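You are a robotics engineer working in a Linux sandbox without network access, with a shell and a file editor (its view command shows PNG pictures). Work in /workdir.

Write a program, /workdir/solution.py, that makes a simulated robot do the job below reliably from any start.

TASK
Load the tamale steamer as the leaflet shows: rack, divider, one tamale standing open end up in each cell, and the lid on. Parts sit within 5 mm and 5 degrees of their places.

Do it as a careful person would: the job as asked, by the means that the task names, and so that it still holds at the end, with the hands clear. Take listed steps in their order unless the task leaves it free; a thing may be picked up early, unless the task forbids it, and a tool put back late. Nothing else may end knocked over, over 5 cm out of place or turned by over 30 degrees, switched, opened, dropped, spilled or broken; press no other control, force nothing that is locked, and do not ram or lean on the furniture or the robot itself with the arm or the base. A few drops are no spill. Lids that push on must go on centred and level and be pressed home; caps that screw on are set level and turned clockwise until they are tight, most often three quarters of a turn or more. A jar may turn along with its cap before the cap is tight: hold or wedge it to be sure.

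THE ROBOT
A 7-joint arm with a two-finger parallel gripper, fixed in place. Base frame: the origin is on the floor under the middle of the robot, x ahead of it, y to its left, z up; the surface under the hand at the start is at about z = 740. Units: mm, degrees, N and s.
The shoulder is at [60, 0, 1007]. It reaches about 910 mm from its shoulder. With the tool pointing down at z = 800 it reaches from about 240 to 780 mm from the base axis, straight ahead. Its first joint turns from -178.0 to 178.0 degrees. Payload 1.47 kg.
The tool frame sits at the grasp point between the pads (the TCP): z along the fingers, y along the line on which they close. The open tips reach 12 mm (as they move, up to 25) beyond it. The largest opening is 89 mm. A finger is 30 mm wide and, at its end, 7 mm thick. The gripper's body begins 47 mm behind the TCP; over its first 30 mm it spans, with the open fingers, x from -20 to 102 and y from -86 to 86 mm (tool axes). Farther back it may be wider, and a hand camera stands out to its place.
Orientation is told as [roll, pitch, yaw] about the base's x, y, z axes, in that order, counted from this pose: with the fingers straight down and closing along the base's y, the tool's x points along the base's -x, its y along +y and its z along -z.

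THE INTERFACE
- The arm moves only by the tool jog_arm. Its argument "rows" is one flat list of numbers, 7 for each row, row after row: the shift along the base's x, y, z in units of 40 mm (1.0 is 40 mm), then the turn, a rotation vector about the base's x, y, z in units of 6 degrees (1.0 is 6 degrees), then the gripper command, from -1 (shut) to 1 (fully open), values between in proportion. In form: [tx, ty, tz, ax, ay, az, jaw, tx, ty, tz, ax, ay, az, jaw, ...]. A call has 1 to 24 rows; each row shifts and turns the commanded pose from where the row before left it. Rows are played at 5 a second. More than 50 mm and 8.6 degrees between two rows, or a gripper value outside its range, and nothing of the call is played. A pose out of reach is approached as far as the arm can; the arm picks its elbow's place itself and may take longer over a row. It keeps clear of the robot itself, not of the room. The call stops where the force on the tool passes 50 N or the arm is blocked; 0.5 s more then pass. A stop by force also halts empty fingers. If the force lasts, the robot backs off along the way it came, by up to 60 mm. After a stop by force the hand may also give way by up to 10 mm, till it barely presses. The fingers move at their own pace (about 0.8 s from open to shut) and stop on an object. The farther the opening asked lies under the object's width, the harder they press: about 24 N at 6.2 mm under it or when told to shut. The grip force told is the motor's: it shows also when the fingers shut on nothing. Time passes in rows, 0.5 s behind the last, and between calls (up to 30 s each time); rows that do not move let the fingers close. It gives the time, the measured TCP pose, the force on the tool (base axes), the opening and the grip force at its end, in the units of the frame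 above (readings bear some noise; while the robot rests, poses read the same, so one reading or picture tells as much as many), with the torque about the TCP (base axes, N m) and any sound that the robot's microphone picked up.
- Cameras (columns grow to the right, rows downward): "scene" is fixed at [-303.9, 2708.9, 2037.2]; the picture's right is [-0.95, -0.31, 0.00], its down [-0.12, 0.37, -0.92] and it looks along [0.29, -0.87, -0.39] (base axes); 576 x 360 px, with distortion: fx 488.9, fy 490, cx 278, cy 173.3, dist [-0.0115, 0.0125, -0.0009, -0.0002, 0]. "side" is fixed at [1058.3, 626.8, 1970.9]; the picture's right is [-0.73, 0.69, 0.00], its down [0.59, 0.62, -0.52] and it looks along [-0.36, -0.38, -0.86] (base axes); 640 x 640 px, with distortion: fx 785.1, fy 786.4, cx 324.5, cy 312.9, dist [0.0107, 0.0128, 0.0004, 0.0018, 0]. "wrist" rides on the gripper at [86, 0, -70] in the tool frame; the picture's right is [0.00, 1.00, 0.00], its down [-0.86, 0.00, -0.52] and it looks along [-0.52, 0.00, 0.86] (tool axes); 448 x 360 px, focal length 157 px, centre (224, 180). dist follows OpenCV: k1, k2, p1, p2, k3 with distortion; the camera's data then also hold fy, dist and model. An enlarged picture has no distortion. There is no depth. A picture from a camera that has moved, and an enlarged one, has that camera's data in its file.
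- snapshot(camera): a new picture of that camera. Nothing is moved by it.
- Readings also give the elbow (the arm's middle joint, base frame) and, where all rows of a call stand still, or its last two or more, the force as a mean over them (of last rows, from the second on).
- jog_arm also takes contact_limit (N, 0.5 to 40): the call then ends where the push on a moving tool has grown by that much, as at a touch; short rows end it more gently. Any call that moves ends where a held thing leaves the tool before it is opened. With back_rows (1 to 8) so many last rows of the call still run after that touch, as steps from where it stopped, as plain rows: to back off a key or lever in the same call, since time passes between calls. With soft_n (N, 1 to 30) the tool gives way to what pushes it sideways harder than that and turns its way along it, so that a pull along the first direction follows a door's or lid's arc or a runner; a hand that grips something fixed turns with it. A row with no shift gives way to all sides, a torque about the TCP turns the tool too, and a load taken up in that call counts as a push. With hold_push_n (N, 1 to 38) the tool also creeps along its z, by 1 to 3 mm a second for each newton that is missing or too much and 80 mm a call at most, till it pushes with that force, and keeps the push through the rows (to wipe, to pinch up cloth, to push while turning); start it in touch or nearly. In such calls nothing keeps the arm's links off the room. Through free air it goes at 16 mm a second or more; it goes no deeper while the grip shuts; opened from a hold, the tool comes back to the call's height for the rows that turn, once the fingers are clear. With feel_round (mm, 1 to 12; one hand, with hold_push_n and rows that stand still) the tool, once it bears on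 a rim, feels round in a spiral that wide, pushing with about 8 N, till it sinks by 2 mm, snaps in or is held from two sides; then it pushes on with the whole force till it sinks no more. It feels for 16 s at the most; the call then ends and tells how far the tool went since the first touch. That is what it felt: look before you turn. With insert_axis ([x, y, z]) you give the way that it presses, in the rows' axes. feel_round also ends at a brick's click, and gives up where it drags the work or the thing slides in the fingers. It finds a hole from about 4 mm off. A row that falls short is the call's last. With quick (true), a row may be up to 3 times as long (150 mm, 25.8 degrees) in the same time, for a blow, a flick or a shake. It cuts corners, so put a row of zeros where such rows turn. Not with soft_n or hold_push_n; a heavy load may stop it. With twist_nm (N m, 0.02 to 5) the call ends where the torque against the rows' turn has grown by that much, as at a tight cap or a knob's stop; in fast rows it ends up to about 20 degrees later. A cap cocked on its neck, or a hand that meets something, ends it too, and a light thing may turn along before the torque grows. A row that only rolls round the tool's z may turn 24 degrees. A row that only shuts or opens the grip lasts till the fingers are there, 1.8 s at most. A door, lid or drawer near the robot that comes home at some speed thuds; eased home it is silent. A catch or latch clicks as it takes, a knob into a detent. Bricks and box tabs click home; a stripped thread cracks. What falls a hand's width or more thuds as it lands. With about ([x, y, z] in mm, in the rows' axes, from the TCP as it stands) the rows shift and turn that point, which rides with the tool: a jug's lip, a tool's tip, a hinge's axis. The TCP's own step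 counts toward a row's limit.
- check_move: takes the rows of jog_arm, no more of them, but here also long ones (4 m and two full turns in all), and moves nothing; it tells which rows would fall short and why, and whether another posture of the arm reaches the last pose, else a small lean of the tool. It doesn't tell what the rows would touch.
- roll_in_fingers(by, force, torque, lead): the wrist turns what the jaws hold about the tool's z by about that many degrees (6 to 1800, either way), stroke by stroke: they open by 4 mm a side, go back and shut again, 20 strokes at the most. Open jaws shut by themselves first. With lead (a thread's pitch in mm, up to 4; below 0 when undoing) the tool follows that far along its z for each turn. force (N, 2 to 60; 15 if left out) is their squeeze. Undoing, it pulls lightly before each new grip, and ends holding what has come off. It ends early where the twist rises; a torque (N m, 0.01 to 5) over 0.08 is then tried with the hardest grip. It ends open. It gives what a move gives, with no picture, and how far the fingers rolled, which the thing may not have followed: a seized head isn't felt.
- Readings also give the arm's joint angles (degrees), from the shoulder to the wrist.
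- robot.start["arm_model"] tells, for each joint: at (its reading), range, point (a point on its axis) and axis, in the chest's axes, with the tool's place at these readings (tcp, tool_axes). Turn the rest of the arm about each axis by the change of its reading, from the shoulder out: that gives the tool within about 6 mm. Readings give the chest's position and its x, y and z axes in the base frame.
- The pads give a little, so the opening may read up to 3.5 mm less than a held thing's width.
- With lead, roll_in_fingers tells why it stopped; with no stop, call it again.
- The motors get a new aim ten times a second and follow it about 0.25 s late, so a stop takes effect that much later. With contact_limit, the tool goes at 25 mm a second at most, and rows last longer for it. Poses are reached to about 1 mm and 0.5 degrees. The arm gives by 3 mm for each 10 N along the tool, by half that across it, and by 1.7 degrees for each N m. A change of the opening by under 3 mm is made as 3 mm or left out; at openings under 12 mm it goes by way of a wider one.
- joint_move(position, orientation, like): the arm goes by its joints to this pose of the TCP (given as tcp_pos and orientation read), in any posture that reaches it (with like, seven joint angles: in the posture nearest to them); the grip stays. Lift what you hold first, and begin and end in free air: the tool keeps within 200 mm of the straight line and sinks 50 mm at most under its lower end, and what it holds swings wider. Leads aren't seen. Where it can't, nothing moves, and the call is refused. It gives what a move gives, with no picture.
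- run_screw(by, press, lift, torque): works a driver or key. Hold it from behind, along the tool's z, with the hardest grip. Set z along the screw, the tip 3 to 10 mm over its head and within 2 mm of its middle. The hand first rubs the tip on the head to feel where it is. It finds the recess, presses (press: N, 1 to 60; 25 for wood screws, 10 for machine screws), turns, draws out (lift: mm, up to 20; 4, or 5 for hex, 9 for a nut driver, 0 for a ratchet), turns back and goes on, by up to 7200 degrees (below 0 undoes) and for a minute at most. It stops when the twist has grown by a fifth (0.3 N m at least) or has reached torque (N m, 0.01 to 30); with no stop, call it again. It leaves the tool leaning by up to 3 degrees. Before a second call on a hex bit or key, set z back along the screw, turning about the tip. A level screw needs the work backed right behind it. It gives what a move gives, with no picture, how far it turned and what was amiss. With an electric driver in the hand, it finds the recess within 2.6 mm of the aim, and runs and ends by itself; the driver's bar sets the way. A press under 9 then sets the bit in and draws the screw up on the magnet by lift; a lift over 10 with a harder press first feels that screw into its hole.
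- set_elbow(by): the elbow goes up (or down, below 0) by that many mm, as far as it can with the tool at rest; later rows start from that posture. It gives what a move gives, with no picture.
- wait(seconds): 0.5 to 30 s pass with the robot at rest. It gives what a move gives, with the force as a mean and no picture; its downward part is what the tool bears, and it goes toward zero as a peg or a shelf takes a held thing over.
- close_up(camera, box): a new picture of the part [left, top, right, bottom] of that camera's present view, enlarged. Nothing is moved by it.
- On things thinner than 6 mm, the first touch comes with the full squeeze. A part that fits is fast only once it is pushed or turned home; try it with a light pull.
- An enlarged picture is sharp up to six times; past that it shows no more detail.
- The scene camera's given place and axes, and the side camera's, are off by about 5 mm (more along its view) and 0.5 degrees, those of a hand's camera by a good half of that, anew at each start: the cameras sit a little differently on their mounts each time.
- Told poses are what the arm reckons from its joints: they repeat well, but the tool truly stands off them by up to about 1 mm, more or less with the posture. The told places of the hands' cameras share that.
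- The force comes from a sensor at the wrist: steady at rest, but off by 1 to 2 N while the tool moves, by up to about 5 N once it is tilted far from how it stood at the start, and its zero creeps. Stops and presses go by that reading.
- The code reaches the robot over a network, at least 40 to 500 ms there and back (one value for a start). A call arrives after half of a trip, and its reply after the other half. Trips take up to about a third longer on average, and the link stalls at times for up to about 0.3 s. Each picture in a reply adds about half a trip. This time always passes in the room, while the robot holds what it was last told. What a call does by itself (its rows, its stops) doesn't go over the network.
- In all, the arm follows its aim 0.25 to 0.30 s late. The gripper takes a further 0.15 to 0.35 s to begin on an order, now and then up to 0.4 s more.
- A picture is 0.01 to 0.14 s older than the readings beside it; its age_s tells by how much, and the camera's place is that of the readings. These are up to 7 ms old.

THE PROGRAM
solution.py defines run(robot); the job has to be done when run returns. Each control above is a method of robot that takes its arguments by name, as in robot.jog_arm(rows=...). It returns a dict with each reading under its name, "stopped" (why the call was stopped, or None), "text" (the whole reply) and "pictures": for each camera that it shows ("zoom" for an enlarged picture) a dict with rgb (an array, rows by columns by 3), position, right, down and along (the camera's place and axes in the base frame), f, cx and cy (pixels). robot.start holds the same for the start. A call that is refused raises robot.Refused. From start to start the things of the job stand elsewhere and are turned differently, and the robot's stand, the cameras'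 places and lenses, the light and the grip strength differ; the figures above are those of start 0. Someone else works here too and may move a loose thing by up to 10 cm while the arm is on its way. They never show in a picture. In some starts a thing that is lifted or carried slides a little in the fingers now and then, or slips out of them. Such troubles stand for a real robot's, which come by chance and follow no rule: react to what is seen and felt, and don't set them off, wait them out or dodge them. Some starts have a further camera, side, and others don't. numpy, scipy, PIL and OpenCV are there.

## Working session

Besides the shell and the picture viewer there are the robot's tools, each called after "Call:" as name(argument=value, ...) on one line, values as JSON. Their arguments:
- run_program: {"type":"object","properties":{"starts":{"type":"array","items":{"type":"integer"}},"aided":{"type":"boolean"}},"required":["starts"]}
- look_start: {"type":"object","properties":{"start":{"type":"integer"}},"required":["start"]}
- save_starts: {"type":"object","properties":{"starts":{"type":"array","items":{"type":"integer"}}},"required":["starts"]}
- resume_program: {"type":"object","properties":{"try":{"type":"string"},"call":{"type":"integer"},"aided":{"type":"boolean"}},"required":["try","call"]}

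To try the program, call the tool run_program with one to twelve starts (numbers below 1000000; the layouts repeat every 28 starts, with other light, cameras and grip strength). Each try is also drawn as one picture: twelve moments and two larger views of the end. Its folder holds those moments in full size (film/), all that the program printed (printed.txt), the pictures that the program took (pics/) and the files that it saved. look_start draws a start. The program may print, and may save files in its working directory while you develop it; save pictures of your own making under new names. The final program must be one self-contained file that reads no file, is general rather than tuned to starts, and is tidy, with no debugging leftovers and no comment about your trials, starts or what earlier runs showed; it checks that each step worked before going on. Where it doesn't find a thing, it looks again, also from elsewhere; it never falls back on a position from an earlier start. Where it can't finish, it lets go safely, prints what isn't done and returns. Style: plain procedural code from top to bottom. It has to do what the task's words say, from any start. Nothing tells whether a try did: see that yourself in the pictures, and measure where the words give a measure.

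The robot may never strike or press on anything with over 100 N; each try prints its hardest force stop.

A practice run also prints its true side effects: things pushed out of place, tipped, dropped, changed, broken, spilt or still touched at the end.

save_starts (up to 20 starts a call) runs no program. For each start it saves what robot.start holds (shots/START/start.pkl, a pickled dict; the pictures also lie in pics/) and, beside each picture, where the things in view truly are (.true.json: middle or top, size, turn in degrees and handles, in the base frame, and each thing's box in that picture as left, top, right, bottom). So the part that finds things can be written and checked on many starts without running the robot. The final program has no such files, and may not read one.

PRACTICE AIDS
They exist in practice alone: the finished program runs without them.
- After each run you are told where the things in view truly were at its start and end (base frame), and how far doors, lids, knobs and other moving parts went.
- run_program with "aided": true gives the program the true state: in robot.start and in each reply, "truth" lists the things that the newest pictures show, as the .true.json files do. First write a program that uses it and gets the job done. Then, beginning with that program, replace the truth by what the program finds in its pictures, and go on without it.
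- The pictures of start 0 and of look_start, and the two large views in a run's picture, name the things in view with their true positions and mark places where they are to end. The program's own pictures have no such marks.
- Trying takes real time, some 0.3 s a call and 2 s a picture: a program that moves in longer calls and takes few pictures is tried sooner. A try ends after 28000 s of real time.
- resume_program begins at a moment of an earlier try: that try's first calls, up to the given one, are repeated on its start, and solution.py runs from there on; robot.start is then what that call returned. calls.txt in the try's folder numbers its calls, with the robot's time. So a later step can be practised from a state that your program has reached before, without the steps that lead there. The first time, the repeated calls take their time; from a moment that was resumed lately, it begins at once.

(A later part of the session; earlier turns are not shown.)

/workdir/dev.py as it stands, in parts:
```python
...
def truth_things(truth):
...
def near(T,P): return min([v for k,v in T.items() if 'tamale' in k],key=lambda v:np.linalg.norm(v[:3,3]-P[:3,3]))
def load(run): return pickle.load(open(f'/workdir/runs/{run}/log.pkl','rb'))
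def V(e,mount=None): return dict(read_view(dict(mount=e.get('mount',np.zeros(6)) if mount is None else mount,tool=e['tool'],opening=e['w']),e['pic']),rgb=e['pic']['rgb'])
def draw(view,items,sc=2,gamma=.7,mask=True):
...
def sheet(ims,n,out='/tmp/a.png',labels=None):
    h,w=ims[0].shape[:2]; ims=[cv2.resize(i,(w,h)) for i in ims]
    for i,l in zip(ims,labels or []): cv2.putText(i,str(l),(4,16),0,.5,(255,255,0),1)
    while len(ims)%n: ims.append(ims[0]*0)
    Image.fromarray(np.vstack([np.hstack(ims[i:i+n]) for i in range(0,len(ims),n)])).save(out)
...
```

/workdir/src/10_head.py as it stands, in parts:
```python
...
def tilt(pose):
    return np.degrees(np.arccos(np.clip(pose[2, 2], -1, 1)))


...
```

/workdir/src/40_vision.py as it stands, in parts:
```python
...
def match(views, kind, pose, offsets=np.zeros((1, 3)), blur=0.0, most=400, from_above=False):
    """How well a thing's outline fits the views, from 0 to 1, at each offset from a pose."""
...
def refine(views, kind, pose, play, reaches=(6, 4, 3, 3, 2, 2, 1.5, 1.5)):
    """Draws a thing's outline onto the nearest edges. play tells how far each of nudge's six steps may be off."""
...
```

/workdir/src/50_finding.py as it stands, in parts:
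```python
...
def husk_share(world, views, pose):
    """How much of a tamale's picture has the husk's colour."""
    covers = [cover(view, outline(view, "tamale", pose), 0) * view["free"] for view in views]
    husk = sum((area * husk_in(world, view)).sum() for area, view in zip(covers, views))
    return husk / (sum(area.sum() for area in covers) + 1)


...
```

```bash
cd /workdir && ls -la --time-style=full-iso runs/013_start1 runs/013_start3 | cut -c30-120; cat > tr.sh <<'E'
#!/bin/bash
# tr.sh run from to : compact trace
grep -v "fit sweep_table\|fit find_flat" /workdir/runs/$1/trace.txt | sed -e 's/<persist//; s/<fill_cells//; s/<fit_part//; s/, /,/g' | awk -v a=$2 -v b=$3 '/^[0-9]+ /{n=$1} n>=a && n<=b' | cut -c1-${4:-190}
E
chmod +x tr.sh; ./tr.sh 013_start3 28 125
```

```text
 4096 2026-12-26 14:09:05.600456299 +0000 .
 4096 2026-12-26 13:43:40.220391961 +0000 ..
 8137 1970-01-01 00:00:00.000000000 +0000 calls.txt
 4096 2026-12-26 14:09:05.556456297 +0000 film
40298 1970-01-01 00:00:00.000000000 +0000 film.png
73717 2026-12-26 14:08:31.432454858 +0000 log.pkl
12288 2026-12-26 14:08:25.233618785 +0000 pics
  614 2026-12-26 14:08:31.364454855 +0000 printed.txt
61930 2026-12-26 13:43:40.227788696 +0000 solution.py
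74166 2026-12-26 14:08:31.368454855 +0000 trace.txt



 4096 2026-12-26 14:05:22.732446899 +0000 .
 4096 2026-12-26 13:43:40.220391961 +0000 ..
 6321 1970-01-01 00:00:00.000000000 +0000 calls.txt
 4096 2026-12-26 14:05:22.620446894 +0000 film
81835 1970-01-01 00:00:00.000000000 +0000 film.png
17388 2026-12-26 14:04:43.204445231 +0000 log.pkl
12288 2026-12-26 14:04:37.989989957 +0000 pics
  613 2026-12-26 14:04:43.152445229 +0000 printed.txt
61930 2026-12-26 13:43:39.491707800 +0000 solution.py
64590 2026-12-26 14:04:43.152445229 +0000 trace.txt
28 84.9 travel<move [495.4,-117.8,962.4] [-0.3,0.1,-168.1] F [0.3,-0.1,0.1] w 88.8 0.0 cmd 88.8 q [-4,-3,-11,121,0,62,-27] 
29 PIC 13 inspect<move
    fit inspect rack q 0.39 [493.8,-117.9,738.8] err [-2.2,1.1,-1.2] yaw -14.1 tilt 0.3/0 0.0s
    fit inspect rack q 0.75 [493.8,-117.9,738.7] err [-2.2,1.1,-1.3] yaw -0.2 tilt 0.3/0 0.1s
    plan rack ([611.0,111.0,744.0],'tilt',0,'lean',0) 1.4s
30 87.8 travel<pick_up<move [494.0,-118.6,962.3] [-0.4,0.1,-154.4] F [0.2,-0.1,0.2] w 88.8 0.0 cmd 88.8 q [-4,-3,-11,121,0,62,-41] 
31 89.7 set_opening<pick_up<move [494.2,-118.6,962.2] [-0.4,0.1,-154.5] F [0.2,-0.2,0.2] w 44.3 0.1 cmd 44.0 q [-4,-3,-11,121,0,62,-41] 
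32 93.5 jog<pick_up<move [493.9,-118.5,882.0] [-0.4,0.1,-154.5] F [0.2,-0.1,0.1] w 44.3 0.1 cmd 44.0 q [-4,3,-11,129,1,49,-42] 
33 PIC 14 inspect<pick_up<move
    fit inspect rack q 0.72 [493.8,-118.1,739.2] err [-2.2,0.9,-0.8] yaw -0.3 tilt 0.3/0 0.0s
    fit inspect rack q 0.72 [493.8,-118.1,739.2] err [-2.2,0.9,-0.8] yaw -0.3 tilt 0.3/0 0.1s
34 95.7 set_opening<pick_up<move [494.1,-118.5,882.1] [-0.4,0.1,-154.5] F [0.2,0.0,0.3] w 14.1 28.1 cmd 0.0 q [-4,3,-11,129,1,49,-42] 
35 98.0 jog<pick_up<move [494.0,-118.6,931.8] [-0.4,0.1,-154.5] F [0.2,-0.1,-1.2] w 14.1 27.8 cmd 0.0 q [-4,-1,-11,124,0,57,-41] 
36 99.9 travel<put_down<move [606.4,-132.6,1060.7] [-0.1,-0.2,165.8] F [0.3,0.0,-1.0] w 14.1 28.6 cmd 0.0 q [-13,18,-1,79,0,84,0] 
37 101.3 travel<put_down<move [610.4,111.9,1060.6] [-0.2,0.2,-169.1] F [0.2,-0.3,-1.1] w 14.1 28.5 cmd 0.0 q [11,17,0,80,0,83,0] 
38 PIC 15 inspect_grip<put_down<move
    fit inspect_grip rack q 0.70 [610.4,113.2,917.6] err [-0.6,0.2,-0.4] yaw 0.1 tilt 0.3/0 0.1s
39 PIC 16 inspect_pot<put_down<move
    fit inspect_pot pot q 0.42 [612.7,110.7,740.0] err [0.7,0.7,0.0] yaw -0.2 tilt 0.0/0 0.0s
40 102.7 jog<travel<put_down [610.7,110.9,1060.6] [-0.1,0.2,-169.3] F [0.3,-0.1,-1.2] w 14.1 28.5 cmd 0.0 q [11,17,0,80,0,83,1] 
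41 110.1 jog<lower<put_down [610.8,110.1,892.2] [-0.1,0.2,-169.3] F [0.1,0.0,-1.2] w 14.1 28.1 cmd 0.0 q [11,21,0,102,0,57,0] 
42 112.6 jog<lower<put_down [611.4,110.3,885.6] [-0.1,0.2,-169.3] F [-0.3,-0.2,0.7] w 14.1 27.8 cmd 0.0 q [11,22,0,102,0,56,1] stopped in row 9: the force on the tool changed by as much a
43 114.5 set_opening<let_go<put_down [610.5,110.2,885.8] [-0.1,0.2,-169.3] F [0.3,-0.1,0.2] w 44.1 0.0 cmd 44.0 q [11,22,0,102,0,56,1] 
44 116.5 jog<let_go<put_down [609.7,110.2,976.0] [-0.1,0.3,-169.3] F [0.2,-0.1,0.0] w 44.1 0.0 cmd 44.0 q [11,17,0,94,0,69,1] 
45 PIC 17 inspect<move
    fit inspect rack q 0.74 [610.0,111.5,742.3] err [-1.0,0.5,-1.7] yaw 0.2 tilt 0.3/0 0.0s
    fit inspect rack q 0.74 [609.9,111.5,742.0] err [-1.1,0.5,-2.0] yaw 0.2 tilt 0.2/0 0.1s
    plan divider ([611.0,111.0,770.0],'tilt',0,'lean',5) 1.2s
46 119.6 travel<move [751.6,-113.8,927.2] [-0.5,5.4,178.6] F [0.6,-0.3,0.3] w 44.1 0.0 cmd 44.0 q [-9,48,-1,55,2,72,-9] 
47 PIC 18 inspect<move
    fit inspect divider q 0.71 [753.0,-113.5,742.1] err [-0.9,0.1,2.1] yaw -0.2 tilt 0.2/0 0.0s
    fit inspect divider q 0.71 [753.0,-113.5,742.3] err [-0.9,0.1,2.3] yaw -0.2 tilt 0.2/0 0.1s
    plan divider ([611.0,111.0,770.0],'tilt',0,'lean',5) 1.2s
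48 121.9 jog<travel<pick_up [750.6,-114.2,927.4] [-0.4,4.9,178.7] F [0.3,-0.2,0.1] w 44.1 0.0 cmd 44.0 q [-9,48,-1,55,2,73,-9] 
49 123.6 set_opening<pick_up<move [750.6,-114.2,927.3] [-0.4,4.9,178.7] F [0.5,-0.1,0.1] w 55.2 0.0 cmd 54.6 q [-9,48,-1,55,2,73,-9] 
50 127.4 jog<pick_up<move [750.8,-114.3,847.3] [-0.4,4.9,178.7] F [0.2,-0.1,0.1] w 55.2 0.1 cmd 54.6 q [-9,50,-1,63,2,62,-9] 
51 PIC 19 inspect<pick_up<move
    fit inspect divider q 0.65 [752.9,-113.5,742.4] err [-1.0,0.2,2.4] yaw -0.2 tilt 0.2/0 0.1s
    fit inspect divider q 0.65 [752.9,-113.5,742.4] err [-1.0,0.2,2.4] yaw -0.2 tilt 0.2/0 0.1s
52 129.6 set_opening<pick_up<move [750.8,-114.3,847.4] [-0.4,4.9,178.7] F [0.6,-0.1,0.2] w 23.9 28.3 cmd 0.0 q [-9,50,-1,63,2,62,-10] 
53 131.0 jog<pick_up<move [751.1,-113.9,897.1] [-0.3,4.8,178.7] F [0.1,-0.1,-1.9] w 23.9 27.9 cmd 0.0 q [-9,48,-1,58,2,68,-9] 
54 132.6 travel<put_down<move [613.3,-83.2,1023.2] [0.0,5.2,166.8] F [0.3,-0.2,-1.5] w 23.9 27.7 cmd 0.0 q [-8,12,0,94,0,69,5] 
55 133.9 travel<put_down<move [608.9,111.6,1023.1] [-0.1,4.9,-173.5] F [0.3,-0.2,-1.6] w 23.9 28.2 cmd 0.0 q [10,12,1,94,-1,69,6] 
56 PIC 20 inspect_grip<put_down<move
    fit inspect_grip divider q 0.55 [611.4,112.4,917.5] err [0.0,0.1,2.5] yaw -0.4 tilt 0.6/0 0.1s
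57 PIC 21 inspect_pot<put_down<move
    fit inspect_pot pot q 0.37 [611.5,110.4,740.0] err [-0.5,0.4,0.0] yaw -0.2 tilt 0.0/0 0.0s
58 135.2 jog<travel<put_down [610.0,110.5,1022.8] [-0.1,4.4,-173.7] F [0.3,-0.2,-1.5] w 23.9 28.1 cmd 0.0 q [10,13,1,93,-1,70,5] 
59 141.5 jog<lower<put_down [609.6,110.5,883.0] [-0.1,4.4,-173.7] F [0.2,-0.2,-1.4] w 23.9 27.9 cmd 0.0 q [10,19,1,108,-1,49,6] 
60 144.2 jog<lower<put_down [610.1,110.7,877.7] [-0.2,4.5,-173.7] F [-0.5,-0.5,0.7] w 23.9 28.2 cmd 0.0 q [10,20,1,108,-1,48,6] stopped in row 10: the force on the tool changed by as much 
61 146.0 set_opening<let_go<put_down [610.1,110.7,877.7] [-0.2,4.5,-173.7] F [0.2,-0.1,0.0] w 54.4 0.1 cmd 54.6 q [10,20,1,108,-1,48,6] 
62 147.9 jog<let_go<put_down [609.5,109.4,968.0] [-0.2,4.5,-173.7] F [0.1,-0.1,-0.1] w 54.4 0.1 cmd 54.6 q [10,14,2,101,-1,61,5] 
63 PIC 22 inspect<move
    fit inspect divider q 0.53 [611.2,111.8,770.3] err [-2.1,0.5,0.3] yaw -0.4 tilt 0.1/0 0.1s
    fit inspect divider q 0.53 [611.4,111.8,770.6] err [-2.0,0.5,0.6] yaw -0.5 tilt 0.2/0 0.1s
    plan tamale 12 ([489.0,307.0,809.0],'tilt',0,'lean',70) 0.2s
64 149.4 travel<move [590.0,106.0,1007.2] [-0.2,4.5,-173.7] F [0.0,-0.3,-0.2] w 54.4 0.1 cmd 54.6 q [10,9,2,101,0,66,5] 
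65 150.8 travel<move [491.1,307.9,908.9] [-0.6,-20.1,-177.8] F [-0.4,0.1,0.4] w 54.4 0.0 cmd 54.6 q [31,29,0,87,10,82,26] 
66 151.7 travel<move [502.6,311.2,862.2] [0.0,-20.0,-178.9] F [-0.3,0.3,0.0] w 54.4 0.0 cmd 54.6 q [31,34,0,87,10,78,26] 
67 PIC 23 inspect<move
    fit inspect tamale q 0.64 [496.2,308.4,768.5] err [1.2,-0.6,0.5] yaw -0.2 tilt 90.0/90 0.1s
    plan tamale 12 ([489.0,307.0,809.0],'tilt',0,'lean',70) 0.2s
68 153.1 jog<travel<pick_up [504.8,309.0,862.7] [0.0,-19.9,-178.9] F [-0.1,0.2,0.5] w 54.4 0.0 cmd 54.6 q [31,34,0,86,10,78,26] 
69 154.9 set_opening<pick_up<move [504.2,308.9,861.7] [0.0,-19.9,-179.2] F [-0.1,0.0,0.3] w 69.5 0.2 cmd 69.0 q [31,34,0,87,10,77,26] 
70 158.9 jog<pick_up<move [503.5,308.1,781.3] [0.0,-19.9,-179.2] F [-0.1,-0.1,0.5] w 69.5 0.0 cmd 69.0 q [31,40,0,90,10,68,25] 
71 PIC 24 inspect<pick_up<move
    fit inspect tamale q 0.60 [495.3,308.2,768.5] err [0.3,-0.8,0.5] yaw -0.1 tilt 90.1/90 0.1s
72 161.4 set_opening<pinch_gently<pick_up [504.2,308.2,781.5] [0.1,-19.9,-179.2] F [-0.1,-0.2,0.6] w 44.7 6.5 cmd 43.0 q [31,40,0,90,10,68,25] 
73 162.8 jog<pick_up<move [504.0,308.4,831.4] [0.1,-19.8,-179.2] F [-0.2,-0.2,-1.2] w 44.7 6.5 cmd 43.0 q [30,36,0,89,10,73,26] 
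74 166.8 travel<put_down<move [481.3,330.0,948.1] [-29.2,70.4,144.5] F [0.9,-0.6,-1.7] w 44.7 6.6 cmd 43.0 q [52,6,4,135,-102,59,150] 
75 168.6 travel<put_down<move [475.4,308.8,867.2] [-0.3,69.9,170.9] F [1.0,-0.4,-1.6] w 44.7 6.5 cmd 43.0 q [55,16,1,135,-102,61,150] 
76 PIC 25 inspect_grip<put_down<move
    fit inspect_grip tamale q 0.48 [488.6,307.1,856.7] err [-1.4,0.1,-1.3] yaw 0.3 tilt 1.1/1 0.2s
77 169.8 jog<travel<put_down [475.9,308.8,869.6] [-0.7,70.9,170.5] F [1.0,-0.4,-1.6] w 44.7 6.9 cmd 43.0 q [55,16,1,135,-102,62,150] 
78 172.3 jog<lower<put_down [475.7,308.8,826.4] [-0.8,70.9,170.4] F [1.1,-0.5,-1.5] w 44.7 6.7 cmd 43.0 q [55,23,2,134,-105,63,156] 
79 174.9 jog<lower<put_down [476.2,308.5,817.9] [-0.7,70.9,170.5] F [1.2,-0.3,-0.2] w 44.7 6.5 cmd 43.0 q [55,25,2,133,-106,64,157] stopped in row 10: the force on the tool changed by as muc
80 176.8 set_opening<let_go<put_down [476.2,308.5,817.9] [-0.7,70.9,170.5] F [0.9,-0.5,-0.4] w 77.7 0.0 cmd 77.0 q [55,25,2,133,-106,64,157] 
81 178.8 jog<let_go<put_down [475.6,307.9,907.7] [-0.7,70.9,170.4] F [1.0,-0.4,-0.8] w 77.7 0.0 cmd 77.0 q [54,10,2,136,-100,61,144] 
    plan tamale 12 ([675.0,106.0,827.0],'tilt',0,'lean',0) 0.2s
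82 181.8 travel<move [489.2,307.0,933.9] [-0.2,-0.1,81.2] F [0.2,-0.1,0.2] w 77.7 0.1 cmd 77.0 q [34,12,2,107,0,60,135] 
83 PIC 26 inspect<move
    fit inspect tamale q 0.50 [490.4,307.8,809.0] err [-0.6,-0.2,0.0] yaw -1.0 tilt 0.0/0 0.1s
    plan tamale 12 ([675.0,106.0,827.0],'tilt',0,'lean',0) 0.2s
84 183.2 jog<travel<pick_up [490.1,307.3,935.1] [-0.2,-0.1,80.3] F [0.3,-0.2,0.2] w 77.7 0.1 cmd 77.0 q [34,13,1,107,0,60,136] 
85 184.8 set_opening<pick_up<move [490.1,307.3,935.1] [-0.2,-0.1,80.3] F [0.3,-0.2,0.1] w 63.6 0.0 cmd 63.0 q [34,13,1,107,0,60,136] 
86 188.6 jog<pick_up<move [490.2,307.8,854.0] [-0.2,0.0,80.3] F [0.1,-0.2,0.3] w 63.6 0.1 cmd 63.0 q [34,19,1,112,-1,49,136] 
87 PIC 27 inspect<pick_up<move
    fit inspect tamale q 0.41 [490.5,308.2,809.0] err [-0.5,0.2,0.0] yaw -0.2 tilt 0.0/0 0.1s
88 190.5 set_opening<pinch_gently<pick_up [490.3,307.9,854.5] [-0.2,-0.1,80.3] F [0.1,-0.2,0.6] w 30.9 2.9 cmd 29.5 q [34,19,1,112,-1,49,136] 
89 191.9 jog<pick_up<move [490.2,307.1,903.9] [-0.2,-0.1,80.3] F [0.3,-0.3,-0.8] w 30.9 2.6 cmd 29.5 q [34,14,1,109,0,56,136] 
90 195.2 travel<put_down<move [626.2,261.8,1020.3] [0.0,-0.1,-169.5] F [0.4,-0.1,-0.9] w 30.9 3.3 cmd 29.5 q [23,32,3,64,-2,84,15] 
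91 197.1 travel<put_down<move [674.8,108.0,1019.6] [-0.1,-0.1,176.0] F [0.2,-0.1,-0.4] w 30.9 2.7 cmd 29.5 q [11,32,-2,64,1,84,13] 
92 PIC 28 inspect_grip<put_down<move
    fit inspect_grip tamale q 0.36 [670.3,108.7,971.4] err [-5.7,-0.3,-2.6] yaw -0.8 tilt 0.8/0 0.1s
93 PIC 29 inspect_pot<put_down<move
    fit inspect_pot pot q 0.58 [611.5,110.5,740.0] err [-0.5,0.5,0.0] yaw -0.2 tilt 0.0/0 0.0s
94 199.2 jog<travel<put_down [678.3,105.1,1022.4] [-0.7,0.6,175.7] F [0.2,-0.2,-0.7] w 30.9 2.6 cmd 29.5 q [11,32,-2,64,2,83,13] 
95 205.4 jog<lower<put_down [678.5,105.4,881.8] [-0.7,0.5,175.7] F [0.1,-0.1,-0.6] w 30.9 2.5 cmd 29.5 q [11,34,-2,83,2,62,13] 
96 208.3 jog<lower<put_down [679.2,105.5,872.7] [-0.7,0.5,175.7] F [0.1,0.0,0.4] w 30.9 3.0 cmd 29.5 q [11,35,-2,84,2,60,13] stopped in row 11: the force on the tool changed by as much 
97 210.0 set_opening<let_go<put_down [679.2,105.5,872.7] [-0.7,0.5,175.7] F [0.2,-0.3,0.2] w 43.7 0.0 cmd 43.0 q [11,35,-2,84,2,60,13] 
98 211.8 jog<let_go<put_down [678.3,104.1,962.1] [-0.7,0.5,175.7] F [0.1,-0.4,-0.2] w 43.7 0.1 cmd 43.0 q [11,32,-2,75,2,73,13] 
99 PIC 30 inspect<move
    fit inspect tamale q 0.42 [679.8,107.8,827.0] err [-1.2,0.8,0.0] yaw -0.7 tilt 0.0/0 0.1s
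    plan tamale 12 ([675.0,106.0,827.0],'tilt',0,'lean',0) 0.3s
100 213.5 jog<travel<move [678.9,106.9,951.7] [0.3,0.1,175.2] F [0.0,-0.2,0.3] w 43.7 0.0 cmd 43.0 q [11,33,-2,74,1,73,14] 
101 PIC 31 inspect<move
    fit inspect tamale q 0.42 [679.8,107.8,827.0] err [-1.2,0.8,0.0] yaw -0.7 tilt 0.0/0 0.1s
    plan tamale 12 ([675.0,106.0,827.0],'tilt',0,'lean',0) 0.2s
102 215.5 set_opening<pick_up<move [678.9,107.0,952.0] [0.3,0.1,175.3] F [0.0,-0.2,0.2] w 38.4 0.1 cmd 38.5 q [11,33,-2,74,1,73,14] 
103 219.3 jog<pick_up<move [679.2,107.3,871.9] [0.3,0.1,175.3] F [0.0,-0.2,0.4] w 38.4 0.1 cmd 38.5 q [11,36,-2,82,1,62,14] 
104 PIC 32 inspect<pick_up<move
    fit inspect tamale q 0.32 [679.8,107.6,827.0] err [-1.2,0.6,0.0] yaw -0.4 tilt 0.0/0 0.1s
MISHAP the tamale is not where it should be
105 221.6 jog<back_off<back_off [678.0,107.5,999.3] [0.3,0.1,175.2] F [0.2,-0.2,-0.1] w 38.4 0.0 cmd 38.5 q [11,32,-2,67,1,80,14] 
106 223.5 set_opening<back_off<back_off [678.0,107.7,999.9] [0.3,0.1,175.3] F [0.3,-0.2,0.2] w 88.8 0.1 cmd 88.8 q [11,32,-2,67,1,80,14] 
107 224.9 travel<survey<find_everything [560.4,202.5,1190.5] [0.0,15.1,-158.1] F [0.1,-0.3,0.0] w 88.8 0.1 cmd 88.8 q [17,3,5,81,0,81,0] 
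108 PIC 33 survey<find_everything
109 226.6 travel<survey<find_everything [589.9,-105.0,1190.1] [0.1,15.0,169.0] F [0.2,-0.4,-0.1] w 88.8 0.1 cmd 88.8 q [-1,4,-11,80,1,81,-1] 
110 PIC 34 survey<find_everything
111 228.6 travel<survey<find_everything [414.7,-407.2,1190.1] [0.2,15.1,131.0] F [0.6,0.0,0.1] w 88.8 0.1 cmd 88.8 q [-41,3,-9,81,0,81,0] 
112 PIC 35 survey<find_everything
113 248.9 travel<view_from_above<look_into_pot [585.9,153.8,1009.8] [0.0,0.1,121.5] F [0.0,-0.3,0.2] w 88.8 0.0 cmd 88.8 q [15,14,1,92,0,74,75] 
114 PIC 36 look_into_pot<find_everything
115 253.6 travel<view_from_above<look_into_pot [604.7,63.2,1010.4] [-0.2,0.0,-98.5] F [-0.1,-0.1,0.0] w 88.8 0.2 cmd 88.8 q [6,14,1,92,0,74,-75] 
116 PIC 37 look_into_pot<find_everything
    fit look_into_pot pot q 0.64 [610.9,110.9,740.0] err [-1.1,0.9,0.0] yaw -0.2 tilt 0.0/0 0.1s
    fit look_into_pot tamale q 0.60 [680.3,108.2,827.0] err [-0.7,1.2,0.0] yaw 1.6 tilt 0.0/0 0.2s
    fit look_into_pot tamale q 0.16 [649.0,150.2,827.0] err [-32.0,43.2,0.0] yaw 59.4 tilt 0.0/0 0.1s
    fit look_into_pot tamale q 0.11 [606.5,171.1,827.0] err [-74.5,64.1,0.0] yaw -77.2 tilt 0.0/0 0.1s
    fit look_into_pot tamale q 0.02 [549.3,139.5,827.0] err [-131.7,32.5,0.0] yaw -32.9 tilt 0.0/0 0.1s
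    fit look_into_pot tamale q 0.05 [556.4,82.5,827.0] err [-124.6,-24.5,0.0] yaw 25.8 tilt 0.0/0 0.1s
    fit look_into_pot tamale q 0.07 [585.1,52.4,827.0] err [-95.9,-54.6,0.0] yaw 68.6 tilt 0.0/0 0.1s
    fit look_into_pot tamale q 0.25 [650.7,68.1,827.0] err [-30.3,-38.9,0.0] yaw -59.3 tilt 0.0/0 0.1s
    plan tamale 21 ([675.0,106.0,827.0],'tilt',0,'lean',0) 0.3s
117 257.7 travel<move [680.4,108.4,952.4] [0.0,0.1,177.5] F [-0.1,-0.3,0.2] w 88.8 0.1 cmd 88.8 q [10,33,0,74,0,73,12] 
118 PIC 38 inspect<move
    fit inspect tamale q 0.44 [679.9,107.3,827.0] err [-1.1,0.3,0.0] yaw -1.2 tilt 0.0/0 0.1s
    plan tamale 21 ([675.0,106.0,827.0],'tilt',0,'lean',0) 0.2s
119 259.1 jog<travel<pick_up [679.8,107.0,951.9] [0.0,0.1,174.9] F [0.1,-0.1,0.5] w 88.8 0.0 cmd 88.8 q [10,33,-1,74,0,73,15] 
120 261.1 set_opening<pick_up<move [679.9,106.9,951.9] [0.0,0.0,174.8] F [-0.2,-0.3,0.1] w 38.9 0.1 cmd 38.5 q [10,33,-1,74,0,73,15] 
121 264.9 jog<pick_up<move [679.2,107.1,871.2] [0.0,0.0,174.8] F [-0.4,-0.2,0.2] w 38.9 0.1 cmd 38.5 q [10,36,-1,82,0,62,15] 
122 PIC 39 inspect<pick_up<move
    fit inspect tamale q 0.30 [679.1,107.2,827.0] err [-1.9,0.2,0.0] yaw -1.7 tilt 0.0/0 0.1s
MISHAP the tamale is not where it should be
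123 267.2 jog<back_off<back_off [679.3,107.0,999.7] [0.0,0.1,174.8] F [-0.2,0.0,-0.5] w 38.9 0.0 cmd 38.5 q [10,32,-1,67,0,81,15] 
124 269.3 set_opening<back_off<back_off [679.0,106.9,1000.0] [0.0,0.1,174.8] F [-0.2,-0.3,0.0] w 88.8 0.1 cmd 88.8 q [10,32,-1,67,0,80,15] 
125 271.1 travel<survey<find_everything [439.5,276.0,1190.0] [0.0,15.1,-144.1] F [0.2,-0.5,-0.2] w 88.8 0.1 cmd 88.8 q [35,-11,1,96,0,79,0] 
```

```bash
cd /workdir && cat > /tmp/t.py <<'E'
exec(open('/workdir/dev.py').read())
L=load('013_start3'); ims=[]
for i in (27,28,32,25):
    e=L[i]; v=V(e); f=e['fits'][-1]; T=near(truth_things(e['truth']),f[2]); w=dict(white=e['white'])
    print(i,v['rgb'].shape,round(v['f']),husk_share(w,[v],f[2]))
    ims.append(draw(v,[('tamale',f[2])],sc=1 if v['rgb'].shape[1]>500 else 2))
sheet([cv2.resize(i,(640,514)) for i in ims],2)
E
python3 /tmp/t.py
```

```text
27 (360, 448, 3) 379 0.8944337
28 (360, 448, 3) 379 0.5941449
32 (360, 448, 3) 379 0.017628472
25 (360, 448, 3) 404 0.8797575
```

View /tmp/a.png

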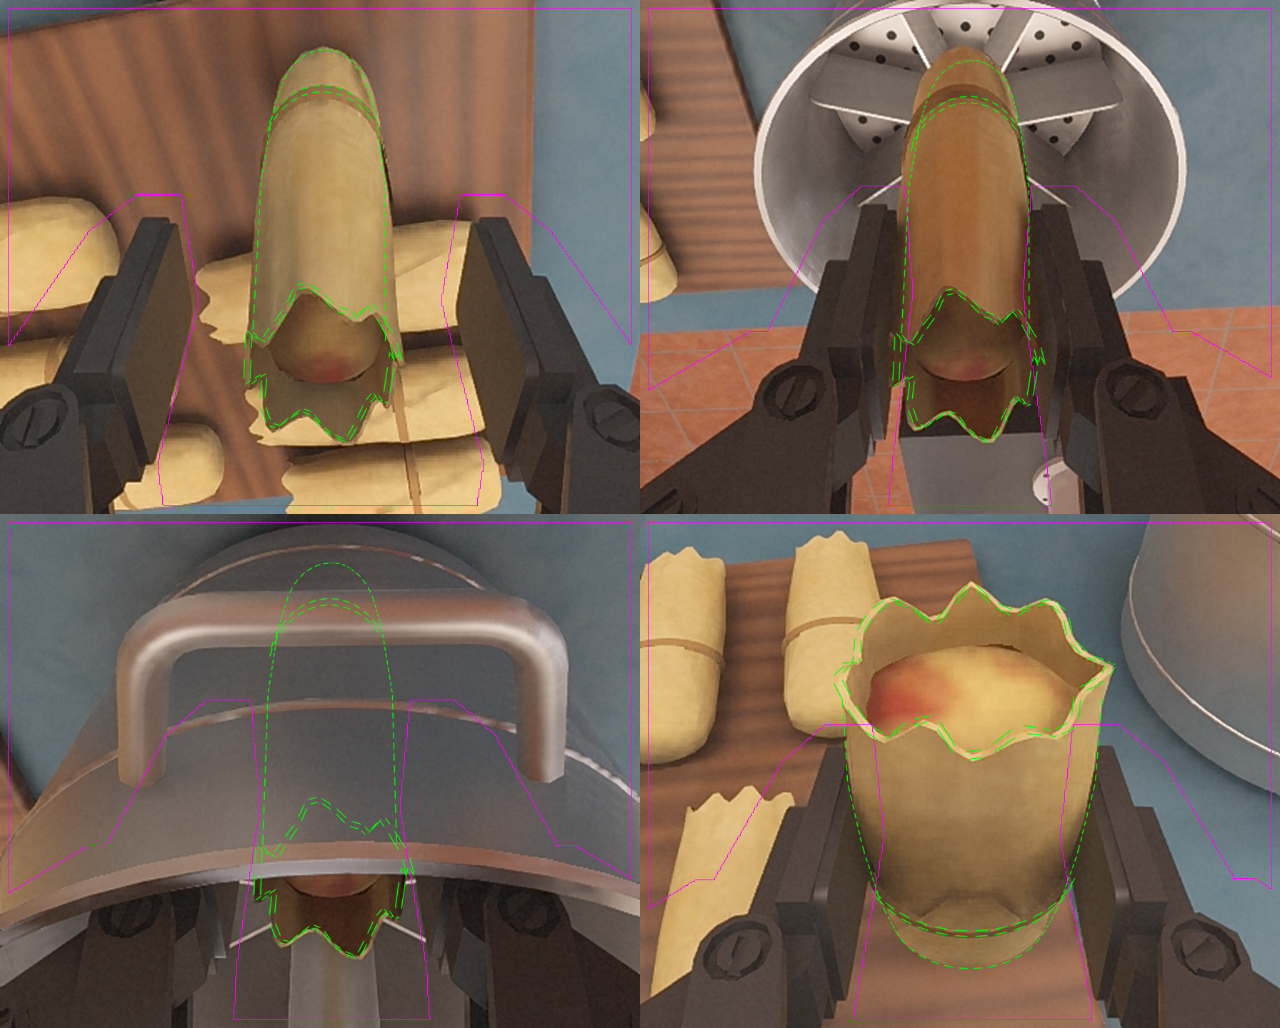

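```bash
cd /workdir && grep -n "MISHAP\|inspect_grip \|left the tool" runs/013_start1/trace.txt | cut -c1-170 | head -24; cat > /tmp/t.py <<'E'
exec(open('/workdir/dev.py').read())
for run in ('013_start3','013_start1'):
    L=load(run)
    for i,e in enumerate(L):
        if not e['tag'].startswith('inspect_grip'): continue
        v=V(e); f=e['fits'][-1]; k=f[1]; TT=truth_things(e['truth']); P=e['tool']@e['grip']
        T=near(TT,P) if k=='tamale' else TT[k]
        d=e['tool'][:3,:3].T@(T[:3,3]-P[:3,3])
        r=refine([v],k,P,np.array([.7,.7,.7,.7,.7,1.5]))
        print(run,i,k,'true-nominal(tool)',d.round(1),'tilt',round(tilt(T)),round(tilt(P),1),f'q0 {match([v],k,P)[0]:.2f} qr {match([v],k,r)[0]:.2f} qfit {f[3]:.2f}',(e['tool'][:3,:3].T@(r[:3,3]-T[:3,3])).round(1),(e['tool'][:3,:3].T@(f[2][:3,3]-T[:3,3])).round(1))
E
python3 /tmp/t.py
```

```text
78:    fit inspect_grip rack q 0.71 [576.7, 2.7, 918.9] err [-1.3, 0.7, -0.1] yaw -0.1 tilt 0.3/0 0.1s
106:    fit inspect_grip divider q 0.49 [580.7, 2.2, 921.8] err [-0.9, 0.7, 4.8] yaw -0.1 tilt 0.6/0 0.1s
134:    fit inspect_grip tamale q 0.43 [494.0, 181.3, 857.6] err [-1.0, 0.3, -0.4] yaw -0.0 tilt 0.5/0 0.1s
150:88 190.4 set_opening<pinch_gently<pick_up [495.9, 180.0, 853.7] [0.2, 0.0, 75.4] F [0.2, 0.0, 0.4] w 30.4 2.7 cmd 29.5 q [27, 9, -4, 126, 1, 45, 126] stopped in row 3
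157:    fit inspect_grip tamale q 0.46 [642.9, 1.9, 973.5] err [-1.1, 0.9, 1.5] yaw 0.0 tilt 0.4/0 0.2s
184:    fit inspect_grip tamale q 0.36 [499.3, 218.9, 859.5] err [-1.7, 0.9, 1.5] yaw 2.3 tilt 4.3/4 0.1s
203:129 260.6 travel<put_down<move [544.1, 198.7, 946.5] [-0.1, -0.1, 121.1] F [-0.1, -0.7, 0.8] w 27.6 0.1 cmd 28.6 q [19, 11, 3, 107, -1, 62, 82] the held thing left th
204:MISHAP the tamale slipped out of the fingers
257:    fit inspect_grip tamale q 0.34 [619.6, 49.1, 975.5] err [-2.4, -0.9, -2.5] yaw 4.6 tilt 2.4/1 0.1s
277:MISHAP the tamale is not where it should be
320:    fit inspect_grip tamale q 0.46 [503.4, 300.0, 857.7] err [-1.6, -0.0, -0.3] yaw -0.5 tilt 0.4/0 0.1s
345:    fit inspect_grip tamale q 0.51 [566.3, 63.7, 975.5] err [-1.7, -0.3, 1.5] yaw 0.7 tilt 0.6/0 0.1s
365:MISHAP the tamale is not where it should be
402:MISHAP the tamale is not where it should be
439:MISHAP the tamale is not where it should be
476:MISHAP the tamale is not where it should be
513:MISHAP the tamale is not where it should be
550:MISHAP the tamale is not where it should be
587:MISHAP the tamale is not where it should be
624:MISHAP the tamale is not where it should be
661:MISHAP the tamale is not where it should be
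698:MISHAP the tamale is not where it should be
013_start3 15 rack true-nominal(tool) [ 0.3 -0.5 -0.4] tilt 0 0.3 q0 0.65 qr 0.70 qfit 0.70 [-0.3 -0.2  0.3] [-0.6 -0.3  0.4]
013_start3 20 divider true-nominal(tool) [ 0.2 -0.2  2.9] tilt 0 0.1 q0 0.52 qr 0.53 qfit 0.55 [-0.1  0.  -3.1] [ 0.3 -0.1 -2.5]
013_start3 25 tamale true-nominal(tool) [-0.8 -0.4  1.4] tilt 1 0.1 q0 0.23 qr 0.44 qfit 0.48 [-0.1  0.2 -2.2] [-1.7  0.1 -0.9]
013_start3 28 tamale true-nominal(tool) [ 1.2 -1.   0.6] tilt 0 0.1 q0 0.24 qr 0.48 qfit 0.36 [-0.8 -0.2 -0.4] [-5.7  0.7  2.6]
013_start1 15 rack true-nominal(tool) [-0.2  0.9 -1.2] tilt 0 0.3 q0 0.44 qr 0.70 qfit 0.71 [-1.1 -0.7  0.4] [-1.3 -0.7  0.1]
013_start1 20 divider true-nominal(tool) [1.9 0.8 1.7] tilt 0 0.2 q0 0.39 qr 0.42 qfit 0.49 [-1.9 -0.7 -1.7] [-0.  -0.7 -4.9]
013_start1 25 tamale true-nominal(tool) [-0.3  0.2  0.8] tilt 0 0.1 q0 0.32 qr 0.42 qfit 0.43 [-0.2 -0.1 -1.2] [-0.7 -0.1 -0.9]
013_start1 28 tamale true-nominal(tool) [0.5 0.7 2.7] tilt 0 0.1 q0 0.37 qr 0.43 qfit 0.46 [-0.5 -0.9 -2.2] [-1.1 -0.9 -1.5]
013_start1 33 tamale true-nominal(tool) [0.  0.3 4.6] tilt 4 0.1 q0 0.09 qr 0.12 qfit 0.36 [ 0.  -0.5 -4.5] [ 0.8  0.1 -2.3]
013_start1 45 tamale true-nominal(tool) [ 1.   0.8 -3.8] tilt 1 0.2 q0 0.22 qr 0.26 qfit 0.34 [-0.9 -1.3  3.9] [-2.2 -1.2  2.5]
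013_start1 57 tamale true-nominal(tool) [-0.6 -0.5  1.6] tilt 0 0.2 q0 0.29 qr 0.42 qfit 0.46 [ 0.1  0.9 -1.9] [-0.7  0.9 -1.1]
013_start1 60 tamale true-nominal(tool) [ 1.9 -0.9  0.1] tilt 0 0.1 q0 0.31 qr 0.39 qfit 0.51 [-1.9  1.4 -0.2] [-0.   1.8 -1.5]
```

```bash
cd /workdir && ./tr.sh 013_start1 88 89 260; ./tr.sh 013_start1 100 170 175 | grep -v "look_into_pot tamale q 0.[01]\|survey\|PIC"
```

```text
88 190.4 set_opening<pinch_gently<pick_up [495.9,180.0,853.7] [0.2,0.0,75.4] F [0.2,0.0,0.4] w 30.4 2.7 cmd 29.5 q [27,9,-4,126,1,45,126] stopped in row 3: the held thing left the tool; the commande
89 192.4 set_opening<pinch_gently<pick_up [495.9,180.0,853.7] [0.2,0.0,75.4] F [-0.1,-0.1,0.3] w 64.0 0.0 cmd 63.6 q [27,9,-4,126,1,45,126] 
100 214.3 jog<let_go<put_down [642.9,0.8,964.9] [0.4,0.1,177.8] F [-0.1,0.0,0.0] w 48.4 0.1 cmd 48.0 q [0,22,0,88,0,70,2] 
    fit inspect tamale q 0.48 [641.9,0.7,827.0] err [-1.1,0.7,-0.0] yaw -1.2 tilt 0.0/0 0.1s
    plan tamale 13 ([497.0,221.0,809.0],'tilt',0,'lean',70) 0.4s
102 215.8 travel<move [622.9,1.3,1008.4] [0.4,0.2,177.9] F [0.0,-0.1,0.5] w 48.4 0.0 cmd 48.0 q [0,17,0,89,0,74,2] 
103 217.9 travel<move [503.8,257.5,908.4] [-0.4,-19.9,176.3] F [-0.1,0.4,0.4] w 48.4 0.0 cmd 48.0 q [25,25,1,92,10,80,26] 
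104 219.6 travel<move [513.7,261.2,862.7] [0.1,-19.9,175.6] F [-0.1,0.5,0.6] w 48.4 0.1 cmd 48.0 q [25,30,1,92,10,75,26] 
    fit inspect tamale q 0.58 [508.4,260.5,768.9] err [0.4,-0.5,0.9] yaw -0.4 tilt 90.2/90 0.1s
    plan tamale 13 ([497.0,221.0,809.0],'tilt',0,'lean',70) 0.4s
106 221.0 jog<travel<pick_up [515.6,259.4,862.3] [0.1,-20.5,175.6] F [-0.2,0.6,0.5] w 48.4 0.2 cmd 48.0 q [25,31,1,91,10,76,26] 
107 222.6 set_opening<pick_up<move [515.8,259.6,862.6] [0.1,-20.5,175.6] F [0.0,0.5,0.6] w 69.5 0.1 cmd 69.0 q [25,31,1,91,10,76,26] 
108 226.4 jog<pick_up<move [515.8,259.9,782.7] [0.1,-20.5,175.6] F [0.0,0.6,0.5] w 69.5 0.1 cmd 69.0 q [25,37,1,94,10,67,24] 
    fit inspect tamale q 0.53 [508.7,260.6,769.2] err [0.7,-0.4,1.2] yaw -0.0 tilt 90.3/90 0.1s
110 228.6 set_opening<pinch_gently<pick_up [515.8,259.9,783.3] [0.1,-20.5,175.6] F [0.1,0.6,1.2] w 44.9 5.8 cmd 43.0 q [25,37,1,94,10,67,24] 
111 230.0 jog<pick_up<move [515.5,259.5,832.4] [0.1,-20.4,175.6] F [0.0,0.5,-0.6] w 44.9 5.5 cmd 43.0 q [25,33,1,93,10,72,25] 
112 233.8 travel<put_down<move [492.6,234.9,907.5] [-14.4,70.4,131.8] F [-1.0,-0.3,-0.1] w 44.9 7.3 cmd 43.0 q [51,14,3,130,-82,74,148] 
113 234.7 travel<put_down<move [486.3,228.4,867.5] [0.1,70.1,145.9] F [-1.0,-0.1,0.4] w 44.9 7.9 cmd 43.0 q [53,19,1,130,-81,72,148] 
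    fit inspect_grip tamale q 0.36 [499.3,218.9,859.5] err [-1.7,0.9,1.5] yaw 2.3 tilt 4.3/4 0.1s
115 235.7 jog<travel<put_down [484.0,230.2,865.7] [-0.2,74.6,146.4] F [-0.9,-0.4,-0.1] w 44.9 8.0 cmd 43.0 q [55,22,1,130,-84,76,151] 
116 238.1 jog<lower<put_down [483.8,230.1,822.3] [-0.4,74.7,146.2] F [-0.8,0.0,0.5] w 44.9 7.9 cmd 43.0 q [55,29,1,128,-85,76,156] 
117 240.0 jog<lower<put_down [484.1,230.1,816.6] [-0.3,74.7,146.3] F [-0.7,-0.1,1.5] w 44.9 7.8 cmd 43.0 q [55,30,1,127,-85,76,157] stopped in row 7: the force on the tool cha
118 241.9 set_opening<let_go<put_down [484.1,230.0,816.6] [-0.3,74.7,146.3] F [-0.9,-0.2,1.3] w 77.6 0.0 cmd 77.0 q [55,30,1,127,-85,76,157] 
119 243.9 jog<let_go<put_down [483.0,230.3,906.5] [-0.2,74.6,146.4] F [-0.9,-0.1,1.1] w 77.6 0.0 cmd 77.0 q [54,16,2,131,-82,77,146] 
    plan tamale 13 ([621.0,51.0,827.0],'tilt',0,'lean',0) 0.3s
120 245.1 travel<move [487.5,233.3,946.8] [-18.7,74.5,128.0] F [-0.9,0.0,1.4] w 77.6 0.1 cmd 77.0 q [54,10,2,131,-82,78,146] 
121 247.5 travel<move [497.7,220.5,934.1] [0.0,0.1,55.9] F [-0.2,0.1,0.4] w 77.6 0.1 cmd 77.0 q [33,6,-6,116,1,59,150] 
    fit inspect tamale q 0.49 [499.0,219.4,809.0] err [0.0,-0.6,0.0] yaw -0.4 tilt 0.0/0 0.1s
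    plan tamale 13 ([621.0,51.0,827.0],'tilt',0,'lean',0) 0.2s
123 248.7 jog<travel<pick_up [498.5,219.3,933.9] [0.0,0.0,53.5] F [-0.1,0.2,0.5] w 77.6 0.0 cmd 77.0 q [33,6,-7,116,1,59,153] 
124 250.3 set_opening<pick_up<move [498.5,219.4,933.9] [0.0,0.0,53.5] F [-0.1,0.1,0.5] w 63.6 0.0 cmd 63.0 q [33,6,-7,116,1,59,153] 
125 254.1 jog<pick_up<move [498.6,219.4,853.5] [0.0,0.1,53.5] F [-0.2,0.2,0.5] w 63.6 0.1 cmd 63.0 q [26,12,0,122,0,46,153] 
    fit inspect tamale q 0.33 [498.4,219.7,809.0] err [-0.6,-0.3,0.0] yaw 2.0 tilt 0.0/0 0.1s
127 256.6 set_opening<pinch_gently<pick_up [498.6,219.4,853.8] [0.0,0.1,53.5] F [-0.3,0.2,0.6] w 30.4 7.0 cmd 28.6 q [27,12,0,122,0,46,153] 
128 258.1 jog<pick_up<move [498.8,219.2,904.2] [0.0,0.1,53.4] F [0.1,-0.1,-0.8] w 30.4 6.9 cmd 28.6 q [26,8,0,118,0,54,153] 
129 260.6 travel<put_down<move [544.1,198.7,946.5] [-0.1,-0.1,121.1] F [-0.1,-0.7,0.8] w 27.6 0.1 cmd 28.6 q [19,11,3,107,-1,62,82] the held thing left the tool; the commanded
MISHAP the tamale slipped out of the fingers
130 261.8 jog<back_off<back_off [543.2,200.0,999.0] [0.0,-0.2,121.2] F [-0.2,0.2,0.1] w 27.2 0.1 cmd 28.6 q [19,9,3,100,0,70,82] 
131 264.4 set_opening<back_off<back_off [543.3,200.0,999.1] [0.0,-0.2,121.2] F [-0.2,0.0,0.4] w 88.8 0.2 cmd 88.8 q [19,9,3,100,0,70,82] 
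138 288.3 travel<view_from_above<look_into_pot [562.3,50.0,1010.5] [0.0,0.0,110.2] F [-0.2,0.0,0.3] w 88.8 0.1 cmd 88.8 q [-1,5,7,103,-1,71,76] 
140 292.9 travel<view_from_above<look_into_pot [562.7,-44.4,1010.1] [-0.1,0.0,-109.8] F [-0.2,0.1,0.4] w 88.8 0.0 cmd 88.8 q [-11,6,7,103,-1,71,-75] 
    fit look_into_pot pot q 0.56 [579.4,1.7,740.0] err [-1.6,-0.3,0.0] yaw 1.0 tilt 0.0/0 0.1s
    fit look_into_pot tamale q 0.58 [642.7,1.0,827.0] err [-0.3,1.0,0.0] yaw -0.7 tilt 0.0/0 0.2s
142 298.2 travel<view_from_above<find_stray_tamales [482.7,291.4,975.4] [0.1,0.0,129.0] F [-0.2,-0.3,0.5] w 88.8 0.0 cmd 88.8 q [33,8,2,106,0,66,86] 
144 302.5 travel<view_from_above<find_stray_tamales [530.8,204.6,976.2] [-0.1,0.1,-71.0] F [-0.2,-0.1,0.5] w 88.8 0.0 cmd 88.8 q [16,8,8,106,-1,66,-85] 
    fit find_stray_tamales tamale q 0.63 [532.0,206.1,802.9] err [0.0,-0.9,-6.1] yaw -0.1 tilt 0.9/0 16.2s
    fit find_stray_tamales tamale q 0.64 [531.8,206.7,804.9] err [-0.2,-0.3,-4.1] yaw -0.2 tilt 0.8/0 0.3s
    plan tamale 21 ([621.0,50.0,827.0],'tilt',0,'lean',0) 0.2s
146 323.7 travel<move [531.7,206.8,929.6] [0.0,-0.6,107.0] F [-0.2,0.0,0.4] w 88.8 0.1 cmd 88.8 q [27,10,-4,110,2,59,96] 
    fit inspect tamale q 0.35 [530.1,208.6,804.9] err [-1.9,1.6,-4.1] yaw 7.4 tilt 0.8/0 0.1s
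    plan tamale 21 ([621.0,50.0,827.0],'tilt',0,'lean',0) 0.3s
148 325.2 jog<travel<pick_up [529.8,208.0,929.4] [0.0,-0.6,114.6] F [-0.3,-0.2,0.3] w 88.8 0.1 cmd 88.8 q [26,10,-3,111,1,59,88] 
149 326.8 set_opening<pick_up<move [529.9,208.0,929.4] [0.0,-0.7,114.5] F [-0.3,-0.1,0.3] w 62.8 0.1 cmd 63.0 q [26,10,-3,110,1,59,88] 
150 330.6 jog<pick_up<move [530.2,208.0,849.4] [0.1,-0.7,114.5] F [-0.2,0.0,0.3] w 62.8 0.1 cmd 63.0 q [23,17,1,116,1,47,89] 
    fit inspect tamale q 0.23 [528.1,207.2,804.9] err [-3.9,0.2,-4.1] yaw 0.6 tilt 0.8/0 0.1s
152 333.3 set_opening<pinch_gently<pick_up [530.3,208.0,849.8] [0.1,-0.7,114.5] F [-0.2,0.1,0.4] w 31.2 11.2 cmd 28.6 q [23,17,1,116,1,47,89] 
153 335.1 set_opening<pinch_gently<pick_up [530.3,207.9,849.8] [0.1,-0.7,114.5] F [-0.3,0.0,0.4] w 62.8 0.1 cmd 62.8 q [23,17,1,116,1,47,89] 
154 337.1 set_opening<pinch_gently<pick_up [530.2,207.9,849.9] [0.1,-0.7,114.5] F [-0.2,0.1,0.4] w 32.0 5.4 cmd 30.6 q [23,17,1,116,1,47,89] 
155 338.5 jog<pick_up<move [530.2,208.1,899.4] [0.1,-0.7,114.5] F [-0.3,-0.2,-0.8] w 32.0 5.4 cmd 30.6 q [23,12,1,113,1,55,89] 
156 341.9 travel<put_down<move [604.3,146.7,1019.0] [-0.1,0.0,-120.5] F [-0.3,0.0,-0.9] w 31.6 4.8 cmd 30.6 q [14,17,2,86,0,76,-44] 
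157 343.1 travel<put_down<move [620.8,49.9,1019.2] [0.0,-0.2,-130.6] F [0.0,0.2,-0.8] w 31.6 4.5 cmd 30.6 q [7,17,-3,86,1,76,-45] 
    fit inspect_grip tamale q 0.34 [619.6,49.1,975.5] err [-2.4,-0.9,-2.5] yaw 4.6 tilt 2.4/1 0.1s
    fit inspect_pot pot q 0.49 [579.3,2.8,740.0] err [-1.7,0.8,0.0] yaw 1.0 tilt 0.0/0 0.0s
160 344.2 jog<travel<put_down [623.3,52.1,1017.9] [0.3,-2.7,-131.1] F [-0.3,0.1,-0.6] w 31.6 5.2 cmd 30.6 q [8,19,-3,83,-1,79,-43] 
161 350.4 jog<lower<put_down [623.4,52.9,877.4] [0.2,-2.7,-131.0] F [-0.4,0.2,-0.5] w 31.6 5.1 cmd 30.6 q [8,25,-2,99,-1,58,-42] 
162 352.9 jog<lower<put_down [623.3,52.5,868.8] [0.3,-2.7,-131.1] F [-0.5,-0.1,0.5] w 31.6 5.3 cmd 30.6 q [6,25,0,100,-3,57,-41] stopped in row 10: the force on the tool chang
163 354.5 set_opening<let_go<put_down [623.3,52.6,868.8] [0.3,-2.7,-130.6] F [-0.4,0.2,0.4] w 38.4 0.0 cmd 38.5 q [6,25,0,100,-3,57,-42] 
164 356.5 jog<let_go<put_down [622.8,53.0,959.7] [0.3,-2.7,-130.5] F [-0.5,0.1,0.2] w 38.4 0.1 cmd 38.5 q [6,20,1,92,-2,70,-42] 
    fit inspect tamale q 0.44 [620.7,50.5,827.0] err [-2.3,0.5,0.0] yaw -1.2 tilt 0.0/0 0.1s
    plan tamale 21 ([621.0,50.0,827.0],'tilt',0,'lean',0) 0.2s
166 357.9 jog<travel<move [620.3,50.4,952.4] [0.1,0.1,-136.1] F [0.0,0.4,0.3] w 38.4 0.0 cmd 38.5 q [5,18,0,96,0,66,-39] 
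    fit inspect tamale q 0.44 [620.5,51.3,827.0] err [-2.5,1.3,0.0] yaw 0.3 tilt 0.0/0 0.1s
    plan tamale 21 ([621.0,50.0,827.0],'tilt',0,'lean',0) 0.3s
168 359.2 jog<travel<pick_up [620.4,51.3,952.4] [0.0,0.2,-134.4] F [-0.3,0.0,0.1] w 38.4 0.0 cmd 38.5 q [5,18,0,96,0,66,-40] 
169 360.8 set_opening<pick_up<move [620.4,51.3,952.4] [0.0,0.2,-134.4] F [-0.4,0.0,0.2] w 43.6 0.0 cmd 43.0 q [5,18,0,96,0,66,-40] 
170 364.6 jog<pick_up<move [619.8,51.3,872.1] [0.0,0.2,-134.4] F [-0.4,-0.1,0.4] w 43.2 0.1 cmd 43.0 q [5,23,1,103,0,54,-40] 
```

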